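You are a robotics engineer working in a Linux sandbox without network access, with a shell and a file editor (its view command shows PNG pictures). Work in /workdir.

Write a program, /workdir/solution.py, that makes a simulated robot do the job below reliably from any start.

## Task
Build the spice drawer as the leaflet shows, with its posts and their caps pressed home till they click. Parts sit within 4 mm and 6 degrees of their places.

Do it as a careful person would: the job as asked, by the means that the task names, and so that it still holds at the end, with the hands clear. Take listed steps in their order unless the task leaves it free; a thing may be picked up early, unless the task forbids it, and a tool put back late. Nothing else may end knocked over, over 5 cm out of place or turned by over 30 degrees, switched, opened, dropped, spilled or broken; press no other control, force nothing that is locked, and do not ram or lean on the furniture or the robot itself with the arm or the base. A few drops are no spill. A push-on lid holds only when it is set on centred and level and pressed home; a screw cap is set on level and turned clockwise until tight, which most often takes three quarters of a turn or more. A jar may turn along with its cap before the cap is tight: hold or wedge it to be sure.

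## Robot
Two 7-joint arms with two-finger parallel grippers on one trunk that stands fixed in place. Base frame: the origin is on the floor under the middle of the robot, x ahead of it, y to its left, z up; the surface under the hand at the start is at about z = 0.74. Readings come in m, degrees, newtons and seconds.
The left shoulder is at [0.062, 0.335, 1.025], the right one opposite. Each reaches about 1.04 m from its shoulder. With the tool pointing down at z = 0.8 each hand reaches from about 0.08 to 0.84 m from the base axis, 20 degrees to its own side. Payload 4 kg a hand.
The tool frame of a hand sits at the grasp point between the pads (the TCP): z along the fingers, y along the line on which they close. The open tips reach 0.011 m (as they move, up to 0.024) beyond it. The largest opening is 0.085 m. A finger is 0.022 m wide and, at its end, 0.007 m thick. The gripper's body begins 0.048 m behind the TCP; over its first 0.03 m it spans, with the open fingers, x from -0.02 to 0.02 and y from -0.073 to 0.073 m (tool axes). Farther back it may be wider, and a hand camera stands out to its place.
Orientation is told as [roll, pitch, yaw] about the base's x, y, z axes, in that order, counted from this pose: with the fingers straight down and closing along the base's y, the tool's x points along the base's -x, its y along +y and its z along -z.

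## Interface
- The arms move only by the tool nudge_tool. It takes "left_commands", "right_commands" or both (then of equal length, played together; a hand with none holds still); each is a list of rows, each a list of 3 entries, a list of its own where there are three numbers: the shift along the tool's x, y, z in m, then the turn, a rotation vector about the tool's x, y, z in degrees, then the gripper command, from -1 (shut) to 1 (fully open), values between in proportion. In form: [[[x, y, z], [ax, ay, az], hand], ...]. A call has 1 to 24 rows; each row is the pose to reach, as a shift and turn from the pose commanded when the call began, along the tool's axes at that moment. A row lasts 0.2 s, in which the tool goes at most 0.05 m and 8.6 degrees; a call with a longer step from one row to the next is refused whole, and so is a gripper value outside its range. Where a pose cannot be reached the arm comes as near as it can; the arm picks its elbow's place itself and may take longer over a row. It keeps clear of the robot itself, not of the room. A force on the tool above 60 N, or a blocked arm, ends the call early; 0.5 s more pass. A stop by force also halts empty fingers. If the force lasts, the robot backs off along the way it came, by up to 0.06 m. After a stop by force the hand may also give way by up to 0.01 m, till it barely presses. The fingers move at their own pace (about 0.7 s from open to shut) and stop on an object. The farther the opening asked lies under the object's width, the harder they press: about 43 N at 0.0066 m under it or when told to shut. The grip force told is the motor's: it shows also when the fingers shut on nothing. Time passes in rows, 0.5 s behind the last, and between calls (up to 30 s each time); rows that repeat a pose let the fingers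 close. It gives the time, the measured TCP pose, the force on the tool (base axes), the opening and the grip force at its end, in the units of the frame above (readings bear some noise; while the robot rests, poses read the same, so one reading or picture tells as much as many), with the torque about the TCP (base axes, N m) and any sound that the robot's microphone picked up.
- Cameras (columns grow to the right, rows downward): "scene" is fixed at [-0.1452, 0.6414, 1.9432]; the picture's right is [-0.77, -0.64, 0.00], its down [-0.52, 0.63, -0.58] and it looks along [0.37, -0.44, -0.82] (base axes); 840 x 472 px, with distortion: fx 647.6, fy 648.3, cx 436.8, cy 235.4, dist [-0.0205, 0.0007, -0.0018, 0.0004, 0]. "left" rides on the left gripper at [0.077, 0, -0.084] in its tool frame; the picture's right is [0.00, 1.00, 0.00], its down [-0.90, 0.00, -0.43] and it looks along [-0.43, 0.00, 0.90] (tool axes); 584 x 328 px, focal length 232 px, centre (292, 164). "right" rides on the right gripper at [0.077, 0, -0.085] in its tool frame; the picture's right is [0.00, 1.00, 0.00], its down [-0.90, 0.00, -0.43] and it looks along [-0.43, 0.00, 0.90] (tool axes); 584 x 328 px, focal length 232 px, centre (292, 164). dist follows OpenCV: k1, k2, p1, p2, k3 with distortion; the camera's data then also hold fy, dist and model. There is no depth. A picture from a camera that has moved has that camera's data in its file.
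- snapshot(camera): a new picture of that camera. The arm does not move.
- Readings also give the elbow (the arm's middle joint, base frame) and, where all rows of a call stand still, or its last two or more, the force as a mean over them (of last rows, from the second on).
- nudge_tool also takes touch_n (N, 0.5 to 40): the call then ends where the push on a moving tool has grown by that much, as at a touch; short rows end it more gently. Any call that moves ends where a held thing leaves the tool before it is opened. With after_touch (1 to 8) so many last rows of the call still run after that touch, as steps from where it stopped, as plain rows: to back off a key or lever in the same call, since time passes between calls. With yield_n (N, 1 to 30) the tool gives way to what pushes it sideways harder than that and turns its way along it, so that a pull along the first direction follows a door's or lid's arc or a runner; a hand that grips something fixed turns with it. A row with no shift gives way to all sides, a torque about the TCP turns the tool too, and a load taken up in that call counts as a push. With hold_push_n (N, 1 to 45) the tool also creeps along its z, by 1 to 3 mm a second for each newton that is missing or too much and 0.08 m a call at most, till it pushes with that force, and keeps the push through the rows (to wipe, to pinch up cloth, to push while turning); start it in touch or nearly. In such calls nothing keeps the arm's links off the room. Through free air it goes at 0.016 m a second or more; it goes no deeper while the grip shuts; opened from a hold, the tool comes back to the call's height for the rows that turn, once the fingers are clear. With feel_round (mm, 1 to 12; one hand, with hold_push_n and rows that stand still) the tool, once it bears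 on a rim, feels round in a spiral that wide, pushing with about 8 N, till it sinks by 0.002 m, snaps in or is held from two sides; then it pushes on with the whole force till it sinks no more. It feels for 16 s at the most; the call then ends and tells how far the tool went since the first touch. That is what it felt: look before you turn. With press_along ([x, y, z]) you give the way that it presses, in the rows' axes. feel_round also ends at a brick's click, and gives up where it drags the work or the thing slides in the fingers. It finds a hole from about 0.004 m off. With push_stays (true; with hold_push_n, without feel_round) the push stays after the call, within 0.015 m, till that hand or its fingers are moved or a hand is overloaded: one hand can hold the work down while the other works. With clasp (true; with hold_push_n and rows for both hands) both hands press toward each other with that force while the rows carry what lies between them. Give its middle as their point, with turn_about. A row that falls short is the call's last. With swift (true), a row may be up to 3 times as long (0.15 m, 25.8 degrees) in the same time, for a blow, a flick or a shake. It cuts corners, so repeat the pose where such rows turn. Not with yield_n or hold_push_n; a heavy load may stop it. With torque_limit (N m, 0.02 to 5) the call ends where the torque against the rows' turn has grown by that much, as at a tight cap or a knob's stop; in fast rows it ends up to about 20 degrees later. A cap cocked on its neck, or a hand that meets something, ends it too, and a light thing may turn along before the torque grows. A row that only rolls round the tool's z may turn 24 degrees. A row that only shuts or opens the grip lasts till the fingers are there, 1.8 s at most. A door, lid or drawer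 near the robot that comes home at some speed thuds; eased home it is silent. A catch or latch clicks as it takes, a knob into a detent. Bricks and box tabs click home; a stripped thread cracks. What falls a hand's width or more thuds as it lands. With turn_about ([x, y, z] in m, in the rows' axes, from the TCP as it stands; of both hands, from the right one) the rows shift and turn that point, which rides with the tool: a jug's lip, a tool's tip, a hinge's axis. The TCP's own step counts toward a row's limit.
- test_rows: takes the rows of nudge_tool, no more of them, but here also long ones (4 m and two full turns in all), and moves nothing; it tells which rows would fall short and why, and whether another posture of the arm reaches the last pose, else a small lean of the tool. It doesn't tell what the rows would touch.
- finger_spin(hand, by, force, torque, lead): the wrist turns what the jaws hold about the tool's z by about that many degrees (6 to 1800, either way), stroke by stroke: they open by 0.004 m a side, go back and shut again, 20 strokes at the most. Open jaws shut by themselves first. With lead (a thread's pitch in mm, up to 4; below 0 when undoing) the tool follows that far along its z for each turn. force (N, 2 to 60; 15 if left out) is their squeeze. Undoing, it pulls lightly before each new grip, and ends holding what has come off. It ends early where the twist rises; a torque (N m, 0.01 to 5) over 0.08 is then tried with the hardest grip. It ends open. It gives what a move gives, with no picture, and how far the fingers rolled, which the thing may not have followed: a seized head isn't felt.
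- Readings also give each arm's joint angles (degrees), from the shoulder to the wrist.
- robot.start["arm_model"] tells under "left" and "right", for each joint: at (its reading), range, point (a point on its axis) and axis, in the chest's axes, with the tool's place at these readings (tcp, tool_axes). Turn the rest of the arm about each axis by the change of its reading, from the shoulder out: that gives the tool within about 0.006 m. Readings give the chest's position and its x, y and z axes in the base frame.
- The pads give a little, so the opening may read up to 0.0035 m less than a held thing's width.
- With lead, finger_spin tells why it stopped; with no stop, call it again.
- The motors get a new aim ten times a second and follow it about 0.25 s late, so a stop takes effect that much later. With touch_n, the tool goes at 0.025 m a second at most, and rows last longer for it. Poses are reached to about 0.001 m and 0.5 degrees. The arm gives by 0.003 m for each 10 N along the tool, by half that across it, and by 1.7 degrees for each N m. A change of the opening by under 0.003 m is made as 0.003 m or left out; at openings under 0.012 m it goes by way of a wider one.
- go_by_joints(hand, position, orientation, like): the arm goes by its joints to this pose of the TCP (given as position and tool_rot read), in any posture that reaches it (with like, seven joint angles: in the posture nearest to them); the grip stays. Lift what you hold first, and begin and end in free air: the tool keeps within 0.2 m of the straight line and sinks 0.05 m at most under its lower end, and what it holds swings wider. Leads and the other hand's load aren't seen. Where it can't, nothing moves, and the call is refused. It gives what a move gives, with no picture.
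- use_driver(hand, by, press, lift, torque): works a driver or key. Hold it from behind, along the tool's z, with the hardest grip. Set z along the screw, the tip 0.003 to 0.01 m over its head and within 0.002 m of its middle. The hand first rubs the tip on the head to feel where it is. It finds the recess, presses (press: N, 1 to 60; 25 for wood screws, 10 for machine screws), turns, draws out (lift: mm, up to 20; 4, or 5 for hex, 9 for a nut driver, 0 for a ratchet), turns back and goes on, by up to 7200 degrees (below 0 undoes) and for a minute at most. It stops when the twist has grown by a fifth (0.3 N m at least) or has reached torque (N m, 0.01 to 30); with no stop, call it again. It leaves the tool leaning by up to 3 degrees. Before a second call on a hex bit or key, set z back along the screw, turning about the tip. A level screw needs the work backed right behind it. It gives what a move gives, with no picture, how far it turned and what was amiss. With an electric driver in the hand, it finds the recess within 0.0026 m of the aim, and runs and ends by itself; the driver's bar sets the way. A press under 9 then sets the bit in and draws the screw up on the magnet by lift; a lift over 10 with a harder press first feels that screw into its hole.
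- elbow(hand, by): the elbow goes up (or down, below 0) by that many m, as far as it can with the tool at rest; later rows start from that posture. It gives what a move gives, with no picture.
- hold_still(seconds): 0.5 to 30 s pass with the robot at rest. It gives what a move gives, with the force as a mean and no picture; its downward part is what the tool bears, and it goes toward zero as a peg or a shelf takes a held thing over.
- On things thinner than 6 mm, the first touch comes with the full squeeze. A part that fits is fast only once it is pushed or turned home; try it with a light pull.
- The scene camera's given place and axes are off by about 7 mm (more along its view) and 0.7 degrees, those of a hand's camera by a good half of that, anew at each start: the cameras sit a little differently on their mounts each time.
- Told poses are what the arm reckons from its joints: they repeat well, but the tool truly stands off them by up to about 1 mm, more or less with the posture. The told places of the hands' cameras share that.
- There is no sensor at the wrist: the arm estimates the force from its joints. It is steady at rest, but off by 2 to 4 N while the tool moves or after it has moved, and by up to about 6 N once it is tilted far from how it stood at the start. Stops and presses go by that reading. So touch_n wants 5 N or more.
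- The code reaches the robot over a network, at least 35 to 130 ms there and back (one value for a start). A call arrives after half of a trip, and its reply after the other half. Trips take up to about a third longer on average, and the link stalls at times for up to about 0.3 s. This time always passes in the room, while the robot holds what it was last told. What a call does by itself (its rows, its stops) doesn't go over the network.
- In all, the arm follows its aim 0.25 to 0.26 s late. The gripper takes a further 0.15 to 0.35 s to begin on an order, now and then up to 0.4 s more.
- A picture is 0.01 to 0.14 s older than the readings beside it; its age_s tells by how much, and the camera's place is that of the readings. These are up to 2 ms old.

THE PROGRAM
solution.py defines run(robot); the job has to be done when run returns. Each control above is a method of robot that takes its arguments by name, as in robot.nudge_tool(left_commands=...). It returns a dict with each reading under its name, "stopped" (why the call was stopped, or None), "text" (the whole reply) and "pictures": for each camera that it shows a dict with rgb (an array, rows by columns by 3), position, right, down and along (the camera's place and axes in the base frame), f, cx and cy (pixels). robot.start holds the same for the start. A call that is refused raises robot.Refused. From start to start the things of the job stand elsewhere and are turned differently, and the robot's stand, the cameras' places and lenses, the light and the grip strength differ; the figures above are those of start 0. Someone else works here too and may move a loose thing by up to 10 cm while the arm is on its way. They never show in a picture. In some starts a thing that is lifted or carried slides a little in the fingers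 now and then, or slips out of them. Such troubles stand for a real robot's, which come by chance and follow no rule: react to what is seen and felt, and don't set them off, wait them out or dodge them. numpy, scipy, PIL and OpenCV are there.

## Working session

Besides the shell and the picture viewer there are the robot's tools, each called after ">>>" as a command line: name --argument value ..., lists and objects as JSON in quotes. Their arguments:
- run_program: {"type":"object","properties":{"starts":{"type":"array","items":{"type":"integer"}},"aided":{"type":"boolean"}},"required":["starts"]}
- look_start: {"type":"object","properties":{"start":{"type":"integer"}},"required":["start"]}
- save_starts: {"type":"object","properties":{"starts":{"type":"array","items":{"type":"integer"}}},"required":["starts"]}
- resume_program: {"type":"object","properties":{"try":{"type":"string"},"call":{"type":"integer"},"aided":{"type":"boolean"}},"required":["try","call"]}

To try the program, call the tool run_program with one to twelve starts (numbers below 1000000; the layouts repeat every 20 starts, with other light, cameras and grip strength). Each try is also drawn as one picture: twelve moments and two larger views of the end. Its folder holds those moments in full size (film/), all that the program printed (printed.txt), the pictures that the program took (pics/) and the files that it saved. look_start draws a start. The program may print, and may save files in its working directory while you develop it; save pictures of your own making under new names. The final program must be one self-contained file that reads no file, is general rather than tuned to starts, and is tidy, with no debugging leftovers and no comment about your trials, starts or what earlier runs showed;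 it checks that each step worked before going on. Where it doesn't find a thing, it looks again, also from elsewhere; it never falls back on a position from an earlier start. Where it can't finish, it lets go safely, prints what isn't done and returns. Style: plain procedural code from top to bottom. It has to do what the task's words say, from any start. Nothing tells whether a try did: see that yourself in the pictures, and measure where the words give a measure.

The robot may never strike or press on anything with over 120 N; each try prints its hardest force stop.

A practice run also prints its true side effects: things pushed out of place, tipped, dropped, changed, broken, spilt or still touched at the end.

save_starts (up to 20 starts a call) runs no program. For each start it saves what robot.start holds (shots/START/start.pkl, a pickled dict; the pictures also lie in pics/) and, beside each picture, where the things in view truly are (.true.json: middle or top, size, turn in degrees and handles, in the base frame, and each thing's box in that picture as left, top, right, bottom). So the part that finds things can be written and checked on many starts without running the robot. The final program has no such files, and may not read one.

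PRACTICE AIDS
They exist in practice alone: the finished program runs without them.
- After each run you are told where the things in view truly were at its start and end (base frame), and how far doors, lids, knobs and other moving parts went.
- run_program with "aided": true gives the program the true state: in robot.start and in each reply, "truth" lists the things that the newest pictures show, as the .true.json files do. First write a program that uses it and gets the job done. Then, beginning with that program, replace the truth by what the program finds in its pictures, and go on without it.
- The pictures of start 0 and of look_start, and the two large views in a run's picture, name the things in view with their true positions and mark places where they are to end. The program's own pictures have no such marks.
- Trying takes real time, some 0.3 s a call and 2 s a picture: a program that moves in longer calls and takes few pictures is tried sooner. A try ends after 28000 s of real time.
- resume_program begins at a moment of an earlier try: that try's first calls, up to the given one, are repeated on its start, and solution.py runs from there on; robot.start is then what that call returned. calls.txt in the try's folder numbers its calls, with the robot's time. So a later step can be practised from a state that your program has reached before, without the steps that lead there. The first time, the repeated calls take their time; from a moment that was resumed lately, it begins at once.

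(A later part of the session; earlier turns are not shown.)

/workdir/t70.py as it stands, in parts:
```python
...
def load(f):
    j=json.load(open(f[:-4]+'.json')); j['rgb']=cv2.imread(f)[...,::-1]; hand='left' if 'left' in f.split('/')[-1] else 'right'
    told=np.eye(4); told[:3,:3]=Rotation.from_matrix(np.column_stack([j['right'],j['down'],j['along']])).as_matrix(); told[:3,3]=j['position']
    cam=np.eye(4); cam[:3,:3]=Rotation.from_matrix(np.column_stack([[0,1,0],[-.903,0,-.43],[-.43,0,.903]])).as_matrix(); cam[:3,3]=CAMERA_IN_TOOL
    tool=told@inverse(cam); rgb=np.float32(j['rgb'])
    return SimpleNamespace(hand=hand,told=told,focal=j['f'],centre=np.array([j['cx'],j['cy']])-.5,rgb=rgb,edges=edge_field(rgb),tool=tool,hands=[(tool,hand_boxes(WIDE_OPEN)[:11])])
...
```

```bash
cd /workdir && cp solution.py fallback_063.py && rm -rf src_v9 && cp -r src src_v9 && cat endm.py && python3 endm.py runs/063_* && ls runs/063_start438 runs/063_start438/film && cat seq.py
```

```text
# endm.py RUN... : the last look-round picture(s) of each run
import sys,glob,re,cv2,numpy as np
ims=[]
for d in sys.argv[1:]:
    fs=sorted((int(re.findall(r'(\d+)_',f.split('/')[-1])[0]),f) for f in glob.glob(d+'/pics/*.png'))
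    for k in (-3,-1):
        im=cv2.imread(fs[k][1]); im=cv2.resize(im,(486,273),interpolation=cv2.INTER_AREA)
        cv2.putText(im,d.split('/')[-1],(3,14),0,0.5,(0,255,255),1); ims.append(im)
ims+=[ims[0]*0]*(-len(ims)%4)
cv2.imwrite('o.png',np.vstack([np.hstack(ims[i:i+4]) for i in range(0,len(ims),4)]))
runs/063_start438:
calls.txt
film
film.png
pics
printed.txt
solution.py

runs/063_start438/film:
00_0s.png
01_53s.png
02_89s.png
03_147s.png
04_269s.png
05_414s.png
06_572s.png
07_788s.png
08_975s.png
09_1199s.png
10_1405s.png
11_1708s.png
# condensed call list of a clean run, with camera positions of the snapshots
import sys,json,glob,os
d=sys.argv[1]; t0=float(sys.argv[2]) if len(sys.argv)>2 else 0; t1=float(sys.argv[3]) if len(sys.argv)>3 else 1e9
pics=sorted([f for f in glob.glob(d+'/pics/*.json') if not os.path.basename(f).startswith('000')],key=lambda f:int(os.path.basename(f).split('_')[0]))
k=0; line=''; last=0
for l in open(d+'/calls.txt'):
    w=l.split(); n,t,name=int(w[0]),float(w[1]),w[3]
    if name=='snapshot':
        f=pics[k]; k+=1; p=json.load(open(f))['position']
        s=' %s(%d,%d,%d)'%(os.path.basename(f)[:-5].replace('_left','L').replace('_right','R'),p[0]*100,p[1]*100,p[2]*100)
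    else: s=' '+name[0]+'%.1f'%(t-last)
    last=t
    if t0<=t<=t1:
        if not line: line='%d@%.0f'%(n,t)
        line+=s
        if len(line)>170: print(line); line=''
print(line)
```

View /workdir/o.png

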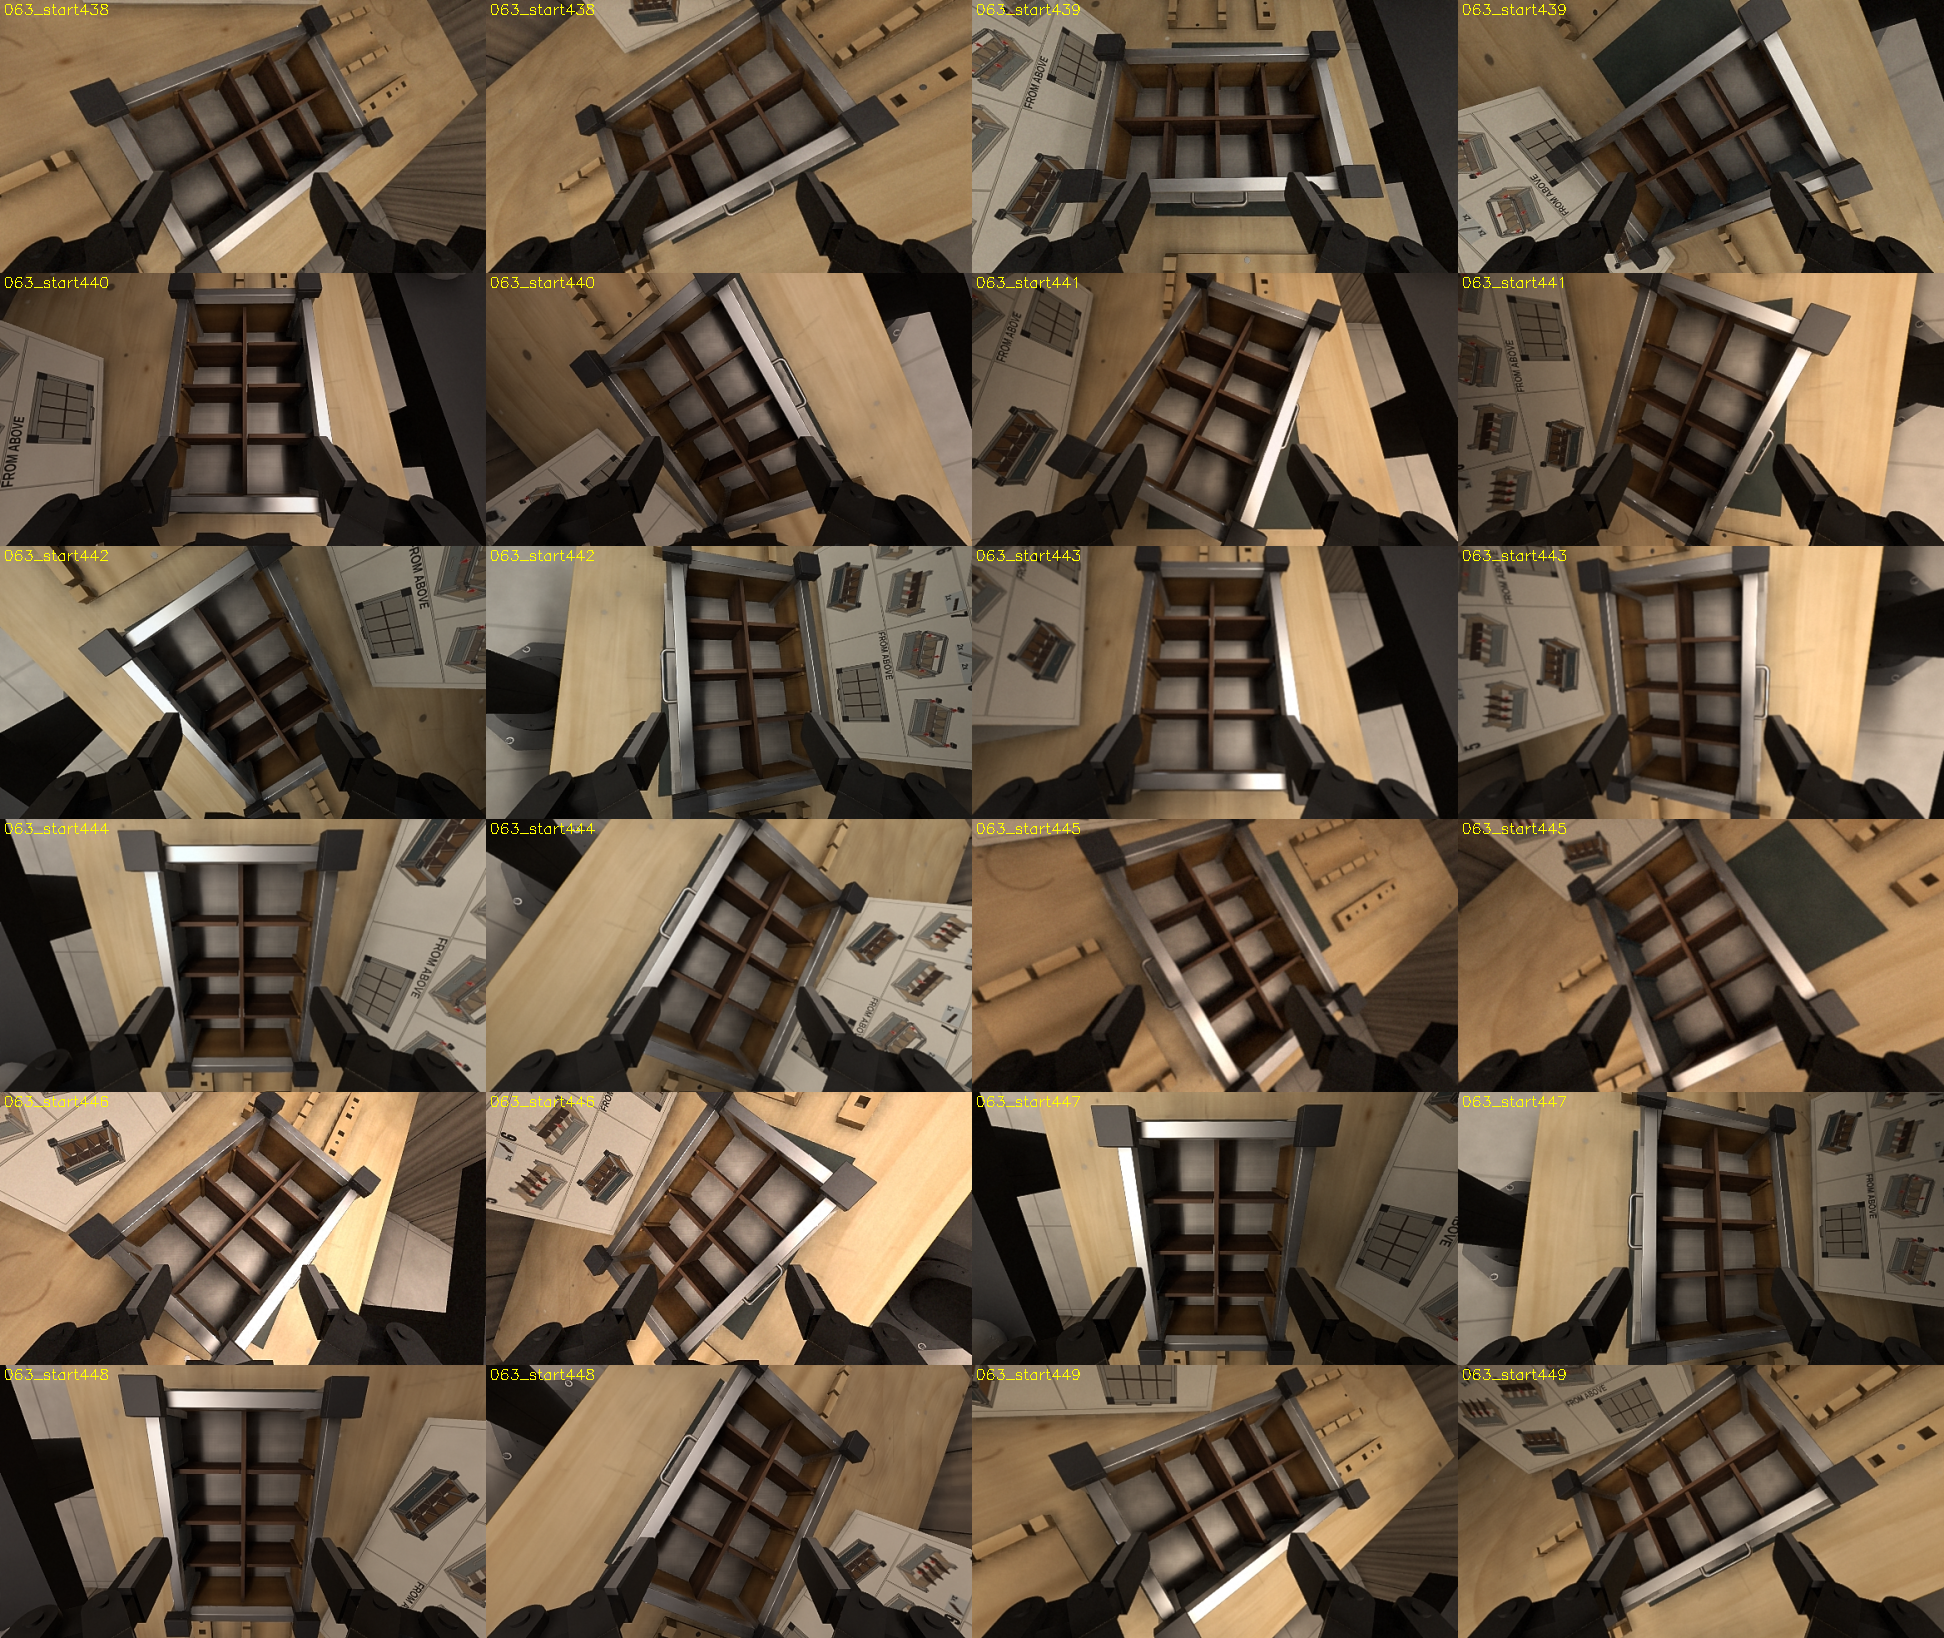

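```bash
cd /workdir && head -30 runs/063_start443/calls.txt | cut -c1-200; echo; cat runs/063_start443/printed.txt; python3 -c "
import cv2
print(cv2.imread('runs/063_start443/film.png').shape, cv2.imread('runs/063_start443/film/11_1848s.png').shape)"; ls runs/063_start443/pics | tail
```

```text
1 15.2 s go_by_joints
2 17.3 s go_by_joints
3 19.4 s go_by_joints
4 21.4 s go_by_joints
5 23.4 s go_by_joints
6 23.5 s snapshot
7 27.8 s go_by_joints
8 29.4 s go_by_joints
9 29.4 s snapshot
10 31.4 s go_by_joints
11 33.4 s go_by_joints
12 33.5 s snapshot
13 35.1 s go_by_joints
14 36.6 s go_by_joints
15 38.7 s go_by_joints
16 38.8 s snapshot
17 43.0 s go_by_joints
18 45.7 s go_by_joints
19 45.8 s snapshot
20 49.4 s go_by_joints
21 52.9 s go_by_joints
22 53.0 s snapshot
23 55.5 s go_by_joints
24 55.5 s snapshot
25 57.9 s go_by_joints
26 60.8 s go_by_joints
27 60.8 s snapshot
28 62.6 s go_by_joints
29 62.7 s snapshot
30 64.6 s go_by_joints

The spice drawer is built.
(1000, 1280, 3) (400, 640, 3)
982_right.json
982_right.png
984_right.json
984_right.png
986_right.json
986_right.png
997_right.json
997_right.png
998_left.json
998_left.png
```

View /workdir/runs/063_start443/film.png

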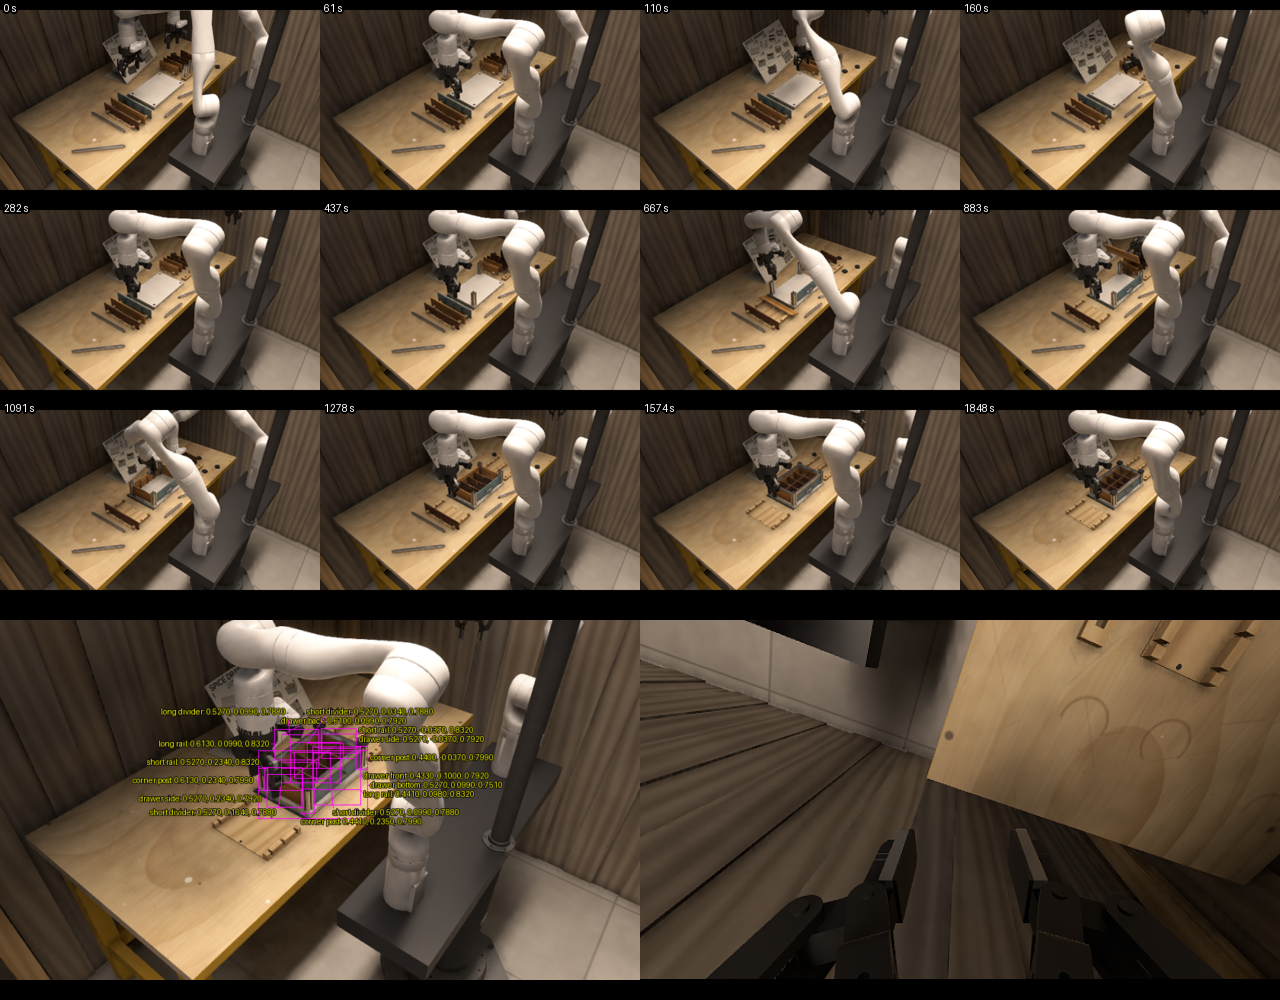

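```bash
cd /workdir && cat src/g_main.py
```

```text
# ---------------------------------------------------------------- the job


def start_up(robot):
    vars(world).update(robot=robot, reading=robot.start, parts=[], lost=[], fixed=[], missed=[], finds=[], held=None,
                       busy="left", clicked=False, searched=False, troubles=0, ceiling=SAFE_Z,
                       site=None, room=None, white={})
    world.aim = {hand: measured(hand) for hand in HANDS}
    world.asked = {hand: WIDE_OPEN for hand in HANDS}
    world.arms = {hand: arm_geometry(robot.start, hand) for hand in HANDS}
    world.camera_fix = {hand: np.eye(4) for hand in HANDS}


def take_stock():
    """Find the bottom, all parts, and what else is on the table."""
    views = []
    for hand in HANDS[::-1]:
        use_hand(hand)
        place, seen = survey(hand)
        views += seen
    if place[0, 1] < 0:
        place = place @ pose(turn=(0, 0, 180))
    world.parts = [changed(new_part("bottom", place), built=True)]
    region = place[:2, 3] + [[-0.32, -0.72], [0.4, 0.72]]
    for kind in COUNTS:
        find_upright(kind, views, region)
    map_table(views, region)


def fitted_place(kind, place):
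    """The dividers follow the ribs, wherever the front and the back have come to sit."""
    if "divider" not in kind or len(built("front", "back")) < 2:
        return place
    into = inverse(world.parts[0].place)
    front, back = ((into @ built(wall)[0].place)[0, 3] for wall in ("front", "back"))
    turn = -np.degrees((back - front) / (2 * HOLE_Y * MM)) * (kind == "short divider")
    return shifted(place, ((front + back) / 2, 0, 0)) @ pose(turn=(0, 0, turn))


def open_places():
    """The kinds and places that are still to be filled, in the leaflet's order, the far ones first."""
    return [(kind, fitted_place(kind, place)) for kind, places in STEPS
            for place in sorted(places, key=lambda place: -(world.parts[0].place @ place)[0, 3])
            if not any(gap_between(part.slot, place)[0] < 0.02 for part in built(kind))]


def seats_for(kind):
    return [place for other, place in open_places() if other == kind]


def seat_of(part, play):
    """The open place in which a part stands, but for so much play; or None."""
    seats = [seat @ turn for seat, turn in product(seats_for(part.kind), turns_alike(part.kind))]
    return next((seat for seat in seats if misfit(part, world.parts[0].place @ seat) < play), None)


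def find_in_seat(kind, views):
    """The pose of a part of this kind that has dropped right into one of its places; or None."""
    for seat in seats_for(kind):
        result = refit(new_part(kind, world.parts[0].place @ seat), views, np.array([4, 1, 4, 1]) * MM)
        debug("  seat", kind, result.share, result.count)
        if result.share > 0.6 and result.count > 120:
            return result.place
    return None


def find_lost(views, point):
    """Bring the lost parts that the views show back among the known ones."""
    lines = lines_in_space(views) if world.lost else []
    for part in sorted(world.lost, key=lambda part: -part.shape.high[0]):
        place = find_in_seat(part.kind, views)
        if place is None and (place := find_anywhere(part, lines, views, point)) is None:
            continue
        world.lost = [other for other in world.lost if other is not part]
        sunk = TABLE_Z - transform(place, part.shape.corners)[:, 2].min()
        part = new_part(part.kind, raised(place, np.clip(sunk, 0, 2 * MM)))
        part.vague = is_astray(part) and np.linalg.norm((middle_of(part) - point)[:2]) > 0.06
        world.parts.append(part)
        world.finds.append(middle_of(part))
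        debug("NOTE found", part.kind, middle_of(part), part.place[2, :3], yaw_of(part.place))
        if part.kind not in CLICKING and (seat := seat_of(part, 4.5 * MM)) is not None:
            count_as_built(part, seat)


def look_again(point):
    """Look closely round a point, and bring what is known of the drawer and the parts up to date."""
    hand = OTHER[world.held.hand] if world.held else "left" if point[1] > 0 else "right"
    use_hand(hand)
    set_fingers(hand, WIDE_OPEN)
    views, bottom = look_round(hand, point), world.parts[0]
    if len(views) < 3:
        return
    if gap_to(bottom, [[*point[:2], TABLE_Z]]) < 0.16:
        try:
            refit_drawer(views, bottom.place)
        except Trouble:
            refit_drawer(views, bottom.place, drawer_guess(views))
    find_lost(views, point)
    doubted = [part for part in world.parts[1:] if np.linalg.norm((middle_of(part) - point)[:2]) < 0.16
               and not (part.built and part.kind in CLICKING or world.held and world.held.part is part)]
    gone = [part for part in doubted if not (sits_well(part, views, 4 * MM) if part.built else is_there(part, views))]
    for part in gone:
        lose(part)
    if gone:
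        find_lost(views, point)
    standing = all_but(world.held.part) if world.held else world.parts
    world.ceiling = max(SAFE_Z, *(transform(part.place, part.shape.corners)[:, 2].max() + 0.014 for part in standing))


def search():
    """Look for the lost parts all over the table, first near where they were last."""
    last = middle_of(world.lost[0])
    spots = [np.array([x, y, TABLE_Z]) for x in (0.36, 0.52, 0.68) for y in np.arange(-0.54, 0.55, 0.18)]
    for spot in sorted([last, *spots], key=lambda spot: np.linalg.norm(spot - last)):
        if world.lost:
            look_again(spot)
    world.searched = True
    world.troubles += bool(world.lost)


def track_down(kind):
    """Search for what is lost, and see from nearer what has only been seen from aside."""
    if world.lost and not (world.searched and loose(kind)):
        search()
    for part in loose():
        if part.vague:
            lose(part)
            look_again(middle_of(part))


def is_off_site():
    return world.site is None or gap_between(world.site, world.parts[0].place)[0] > 0.013


def clear_site(kind):
    """Settle the drawer's site, and park the other kinds of parts that are in its way."""
    if is_off_site():
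        world.site = choose_site()
        debug("site", (world.site - world.parts[0].place)[:3, 3], yaw_of(world.site))
        for part in loose():
            part.checked = False
    for part in loose():
        if part.kind != kind and not part.checked:
            if is_in_the_way(part):
                park(part)
            part.checked = True


def make_room(kind):
    """Clear the drawer's site and push it there; again if it has not come far enough."""
    for _ in range(3):
        clear_site(kind)
        if not is_off_site() or world.troubles > 2:
            return
        if not (plan := plan_push()):
            break
        push_drawer(plan)
        look_again(world.site[:3, 3])
        world.site = choose_site()
    world.site = world.parts[0].place


def build_in(kind):
    """Set one part of this kind into the drawer; one that has fallen goes first."""
    for part in loose(kind) if kind in CLICKING and not world.held else []:
        seat = seat_of(part, 7 * MM)
        if seat is not None and (plan := plan_move(pick_options(part), part.place, obstacles(all_but(part)))):
            return press_in_place(plan, seat)
    parts = [world.held.part] if world.held else list(filter(is_astray, loose(kind))) or loose(kind)
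    for place in seats_for(kind):
        target = world.parts[0].place @ place
        if plan := cheapest(plan_delivery(part, target) for part in parts):
            break
    else:
        world.site = choose_site()
        if parts and (world.troubles or is_astray(parts[0])):
            park(parts[0])
        raise Trouble(f"no {kind} can be brought to its place", world.parts[0].place[:3, 3])
    debug("BUILD", kind, plan.hand, plan.cost, plan.part.place[:2, 3], "to", target[:2, 3], "heading", heading_of(plan.source),
          "tilt", tilt_of(plan.source), plan.grasp.tool[:3, 3] * 1e3, plan.opening, "HANDOVER" if plan.taker else "")
    if world.held:
        world.held = plan
    else:
        pick(plan)
    use_hand(plan.hand)
    if plan.taker:
        hand_over(plan)
    insert(world.held, place)


def stand_back():
    """Bring both hands up and away; only a part that is properly held stays in the fingers."""
    for hand in sorted(HANDS, key=lambda hand: hand == world.busy):
        if not holds(hand) and world.asked[hand] == SHUT:
            set_fingers(hand, min(opening_of(hand) + 0.01, WIDE_OPEN))
        rise(hand, aloft(world.aim[hand], world.held.grasp)[2, 3] if holds(hand) else world.ceiling + 0.04)
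        go_to_rest(hand)


def next_step():
    """Do the next thing that is due."""
    if world.room is None:
        take_stock()
    if world.held and (world.troubles > 2 or world.held.part.kind != open_places()[0][0]):
        park(world.held.part)
    if not world.held:
        track_down(open_places()[0][0])
        make_room(open_places()[0][0])
    kind = open_places()[0][0]
    checkpoint()
    build_in(kind)
    if kind in ("front", "back") or not open_places():
        look_again(world.parts[0].place[:3, 3])


def assemble():
    """Go step by step; after a trouble stand back, look again and go on. Tells why it gave up."""
    reason = point = None
    for _ in range(80):
        try:
            if reason:
                stand_back()
                if world.parts:
                    look_again(point)
            if world.parts and not open_places():
                return None
            next_step()
            reason, world.troubles = None, 0
        except (Trouble, ValueError, world.robot.Refused) as trouble:
            reason, point = (*trouble.args, measured(world.busy)[:3, 3])[:2]
            debug("TROUBLE", repr(trouble)[:8], reason, point)
            world.troubles += 1
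            if world.troubles > 7:
                break
    return reason or "parts keep coming out of their places"


def wind_up():
    """Set down what is still held, on a free spot or else straight below, and bring the hands clear."""
    if world.held:
        with suppress(Trouble, world.robot.Refused):
            park(world.held.part)
    if plan := world.held:
        with suppress(Trouble, world.robot.Refused):
            move(plan.hand, raised(world.aim[plan.hand], TABLE_Z - world.aim[plan.hand][2, 3]), 0.004, touch=5)
            let_go(plan, passing_opening(plan))
    with suppress(Trouble, world.robot.Refused):
        stand_back()


def run(robot):
    start_up(robot)
    reason = assemble()
    wind_up()
    if reason:
        missing = [f"{count - len(built(kind))} x {kind}" for kind, count in COUNTS.items() if count > len(built(kind))]
        print(f"Not done, because {reason}. Still to be set in: {', '.join(missing) or 'nothing'}.")
    else:
        print("The spice drawer is built.")
```

```bash
cd /workdir && for d in runs/063_start4{38,43,45}; do tail -4 $d/calls.txt; python3 seq.py $d $(python3 -c "print(float(open('$d/calls.txt').read().split('\n')[-2].split()[1])-45)"); done; cat runs/063_start443/pics/998_left.json | head -40
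```

```text
1103 1699.4 s go_by_joints
1104 1703.3 s go_by_joints
1105 1706.0 s go_by_joints
1106 1708.1 s go_by_joints
1083@1665 g1.8 g1.8 1149L(68,0,105) g3.4 1151L(68,-11,103) g2.0 1153L(75,-2,103) g2.0 1155L(78,5,104) g2.1 g2.1 1158L(68,10,104) g2.7 g2.4 g2.8 g1.9 g2.4 1164L(59,5,104) g2.7
1102@1694 1166L(59,-5,104) g5.9 g3.9 g2.7 g2.1
1146 1838.8 s snapshot
1147 1844.2 s go_by_joints
1148 1846.4 s go_by_joints
1149 1848.0 s go_by_joints
1114@1803 n1.3 1179L(43,-8,98) 1180R(30,-27,103) n1.1 n1.4 n0.7 n0.8 n0.8 n0.7 n0.8 n0.8 n1.1 n1.0 1191L(43,-8,100) 1192R(30,-27,103) g2.1 g2.0 n1.3 g2.7 1197L(52,9,105) g2.3
1135@1823 1199L(52,-1,103) g2.0 1201L(62,4,103) g1.9 1203L(62,15,104) g2.3 1205L(52,20,104) g2.0 1207L(43,15,104) g3.6 g3.5 1211L(43,4,104) g5.4 g2.2 g1.6
1096 1697.7 s snapshot
1097 1705.0 s go_by_joints
1098 1709.3 s go_by_joints
1099 1711.9 s go_by_joints
1077@1667 g2.6 1140L(62,1,106) g2.9 1142L(63,-9,103) g2.3 g2.2 1145L(72,-4,103) g2.3 1147L(72,6,104) g2.3 g2.4 1150L(63,12,104) g2.8 g2.7 g3.1 g2.1 g2.4 1157L(53,6,104) g2.7
1096@1698 1159L(53,-3,104) g7.3 g4.3 g2.6
{"position": [0.6658, 0.4777, 1.0369], "right": [-0.4509, -0.7857, 0.4234], "down": [-0.7784, 0.5783, 0.2442], "along": [-0.4368, -0.2195, -0.8724], "f": 232.0, "cx": 292.0, "cy": 164.0, "age_s": 0.027}
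```

```bash
cd /workdir && cat > chk63.py <<'E'
import glob,json,os,cv2,numpy as np
B={438:(.685,0,-90),439:(.505,.039,-179),440:(.485,0,-90),441:(.554,.04,-115),442:(.585,-.046,-86),443:(.527,.099,-90),444:(.535,-.05,-90),445:(.63,.016,0),446:(.64,.07,77),447:(.535,-.1,-90),448:(.537,-.002,-90),449:(.635,0,-90)}
rows=[]
for s,(x,y,a) in B.items():
    d='runs/063_start%d'%s
    js=sorted(glob.glob(d+'/pics/*.json'),key=lambda f:int(os.path.basename(f).split('_')[0]))
    c,sn=np.cos(np.radians(a)),np.sin(np.radians(a))
    tiles=[]
    for u,v in ((1,1),(1,-1),(-1,1),(-1,-1)):
        p=np.array([x+c*u*.136-sn*v*.086,y+sn*u*.136+c*v*.086,.845]); best=None
        for f in js[-7:]:
            j=json.load(open(f)); r=p-j['position']; z=r@j['along']
            px=np.array([j['cx']+j['f']*(r@j['right'])/z,j['cy']+j['f']*(r@j['down'])/z])
            if z>0 and 45<px[0]<539 and 45<px[1]<190:
                sc=np.linalg.norm(r[:2])
                if best is None or sc>best[0]: best=(sc,f,px,z)
        if best is None: tiles.append(np.zeros((150,150,3),np.uint8)); continue
        _,f,px,z=best; im=cv2.imread(f[:-4]+'png'); h=int(232*.035/z)
        t=cv2.resize(cv2.getRectSubPix(im,(2*h,2*h),tuple(px)),(150,150),interpolation=cv2.INTER_CUBIC)
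        t=(255*(t/255.)**.65).astype(np.uint8); tiles.append(t)
    cv2.putText(tiles[0],str(s),(2,14),0,.5,(0,255,255),1)
    rows.append(np.hstack(tiles+[np.zeros((150,12,3),np.uint8)]))
cv2.imwrite('caps63.png',np.vstack([np.hstack(rows[i:i+2]) for i in range(0,12,2)]))
# look-round events: runs of >=4 snapshots of one camera separated only by go_by_joints, after the survey
for s in B:
    d='runs/063_start%d'%s
    pics=sorted([f for f in glob.glob(d+'/pics/*.json') if not os.path.basename(f).startswith('000')],key=lambda f:int(os.path.basename(f).split('_')[0]))
    k=0; cur=[]; ev=[]
    for l in list(open(d+'/calls.txt'))+['0 0 s nudge_tool']:
        w=l.split()
        if w[3]=='snapshot':
            cur.append((float(w[1]),pics[k])); k+=1
        elif w[3]!='go_by_joints':
            ring=[(t,f,json.load(open(f))['position']) for t,f in cur]
            if len(ring)>=5 and ring[0][0]>200: ev.append('%.0f:%s n%d(%.2f,%.2f)'%(ring[0][0],os.path.basename(ring[0][1])[:-5],len(ring),*ring[0][2][:2]))
            cur=[]
    print(s,B[s][:2],' | '.join(ev))
E
python3 chk63.py; grep -n "def go_to_rest" -A16 solution.py
```

```text
438 (0.685, 0) 633:416_left n7(0.69,-0.00) | 750:491_left n7(0.69,-0.00) | 1667:1149_left n7(0.69,-0.00)
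439 (0.505, 0.039) 222:132_left n7(0.30,0.08) | 589:379_left n7(0.50,0.04) | 675:440_left n7(0.50,0.04) | 1491:1047_left n7(0.50,0.04)
440 (0.485, 0) 519:347_left n7(0.49,-0.00) | 594:404_left n7(0.49,-0.00) | 822:552_right n7(0.48,-0.06) | 1054:711_left n7(0.44,0.48) | 1293:869_left n7(0.32,0.01) | 1634:1101_left n7(0.49,-0.00)
441 (0.554, 0.04) 521:354_left n7(0.56,0.04) | 601:410_left n7(0.55,0.04) | 1067:740_left n7(0.64,0.39) | 1110:762_left n7(0.63,0.46) | 1181:795_left n7(0.63,0.45) | 1220:815_left n7(0.59,0.52) | 1755:1174_left n7(0.55,0.04)
442 (0.585, -0.046) 572:377_right n7(0.58,-0.04) | 677:444_right n7(0.58,-0.04) | 1393:986_right n7(0.40,-0.43) | 1527:1084_right n7(0.59,-0.04)
443 (0.527, 0.099) 544:357_left n7(0.53,0.10) | 600:395_left n7(0.51,0.38) | 665:431_left n7(0.53,0.32) | 754:473_left n7(0.55,0.09) | 800:495_right n7(0.65,0.00) | 964:575_left n7(0.53,0.10) | 1821:1197_left n7(0.53,0.10)
444 (0.535, -0.05) 595:386_right n7(0.53,-0.05) | 693:451_right n7(0.54,-0.05) | 1518:1054_right n7(0.54,-0.05)
445 (0.63, 0.016) 209:125_left n7(0.62,0.01) | 602:388_left n7(0.62,0.01) | 711:470_left n7(0.63,0.01) | 1667:1140_left n7(0.63,0.01)
446 (0.64, 0.07) 211:126_left n7(0.64,0.07) | 560:376_left n7(0.64,0.07) | 656:440_left n7(0.64,0.07) | 989:686_left n7(0.62,0.00) | 1123:768_left n7(0.54,0.59) | 1641:1130_left n7(0.64,0.07)
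447 (0.535, -0.1) 600:380_right n7(0.53,-0.10) | 700:446_right n7(0.53,-0.10) | 1096:743_left n7(0.58,0.37) | 1600:1099_right n7(0.53,-0.10)
448 (0.537, -0.002) 591:384_right n7(0.54,0.00) | 689:449_right n7(0.54,0.00) | 944:642_right n7(0.59,-0.30) | 1468:982_right n7(0.37,-0.09) | 1699:1137_right n7(0.54,-0.00)
449 (0.635, 0) 589:383_left n7(0.64,-0.00) | 689:448_left n7(0.64,-0.00) | 1116:737_left n7(0.58,0.55) | 1667:1114_left n7(0.63,-0.00)
861:def go_to_rest(hand):
862-    if gap_between(world.aim[hand], resting_pose(hand))[0] > 2 * MM:
863-        travel(hand, resting_pose(hand))
864-
865-
866-def find_bottom(hand):
867-    for x, y in (0.58, 0), (0.5, 0.15), (0.5, -0.15), (0.68, -0.1), (0.68, 0.1):
868-        point = np.array([x, y, TABLE_Z])
869-        view = look_from(hand, looking_at(point, 0.4, -90 * SIDE[hand], 25))
870-        pixels = cv2.blur(view.rgb, (15, 15)).reshape(-1, 3)
871-        world.white[hand] = np.median(pixels[pixels.min(1) >= np.quantile(pixels.min(1), 0.94)], axis=0)
872-        for _, place in likely_places("bottom", [view], region_round(point, 0.36))[:2]:
873-            share = refit(new_part("bottom", place), [view], np.array([8, 8, 18, 4]) * MM).share
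874-            if share > 0.65 - 0.04 * world.troubles:
875-                return place, view
876-    raise Trouble("the drawer's bottom is not in sight")
877-
```

View /workdir/caps63.png

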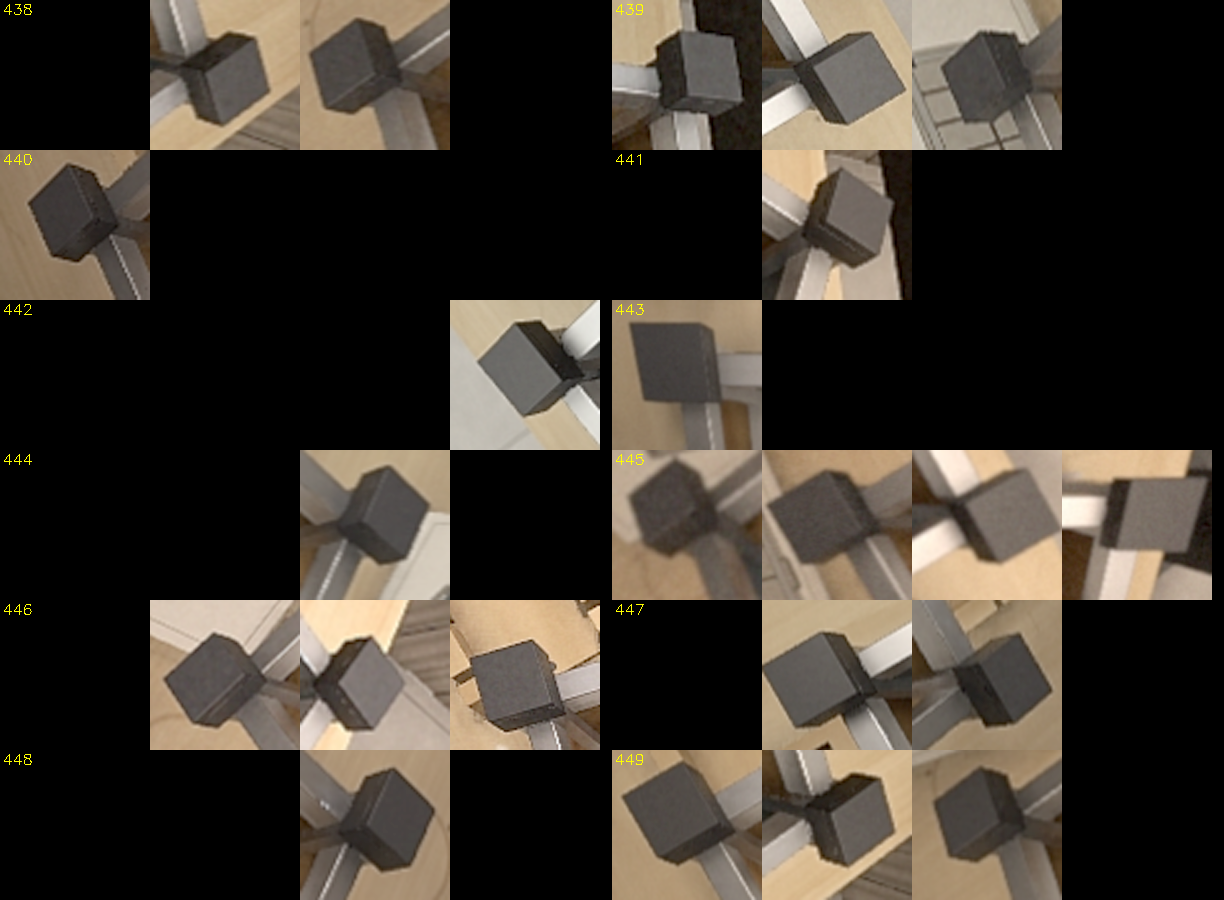

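```bash
cd /workdir && sed -i 's/if z>0 and 45<px\[0\]<539 and 45<px\[1\]<190:/if z>0 and 8<px[0]<576 and 4<px[1]<(300 if 215<px[0]<370 else 205):/; s/sc=np.linalg.norm(r\[:2\])/sc=min(px[0],584-px[0],px[1],45)+np.linalg.norm(r[:2])/' chk63.py && python3 chk63.py >/dev/null
cat > ev63.py <<'E'
import glob,os,cv2,numpy as np,sys
def show(E,out):
    rows=[]
    for s,n in E:
        d='runs/063_start%d'%s
        fs=sorted((int(os.path.basename(f).split('_')[0]),f) for f in glob.glob(d+'/pics/*.png'))
        i=[k for k,(m,f) in enumerate(fs) if m==n][0]
        side=fs[i][1].split('_')[-1]
        prev=[f for m,f in fs[:i] if f.endswith(side)][-3:]
        ims=[]
        for f in prev+[fs[i][1]]:
            im=cv2.resize(cv2.imread(f),(486,273),interpolation=cv2.INTER_AREA); im=(255*(im/255.)**.8).astype(np.uint8)
            cv2.putText(im,'%d %s'%(s,os.path.basename(f)[:-4]),(3,14),0,0.5,(0,255,255),1); ims.append(im)
        rows.append(np.hstack(ims))
    cv2.imwrite(out,np.vstack(rows))
show([(439,132),(440,552),(440,711),(440,869),(441,740),(441,795),(442,986)],'ev_a.png')
show([(443,395),(443,495),(446,686),(446,768),(447,743),(448,642),(448,982),(449,737)],'ev_b.png')
E
python3 ev63.py
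```

```text
(no output)
```

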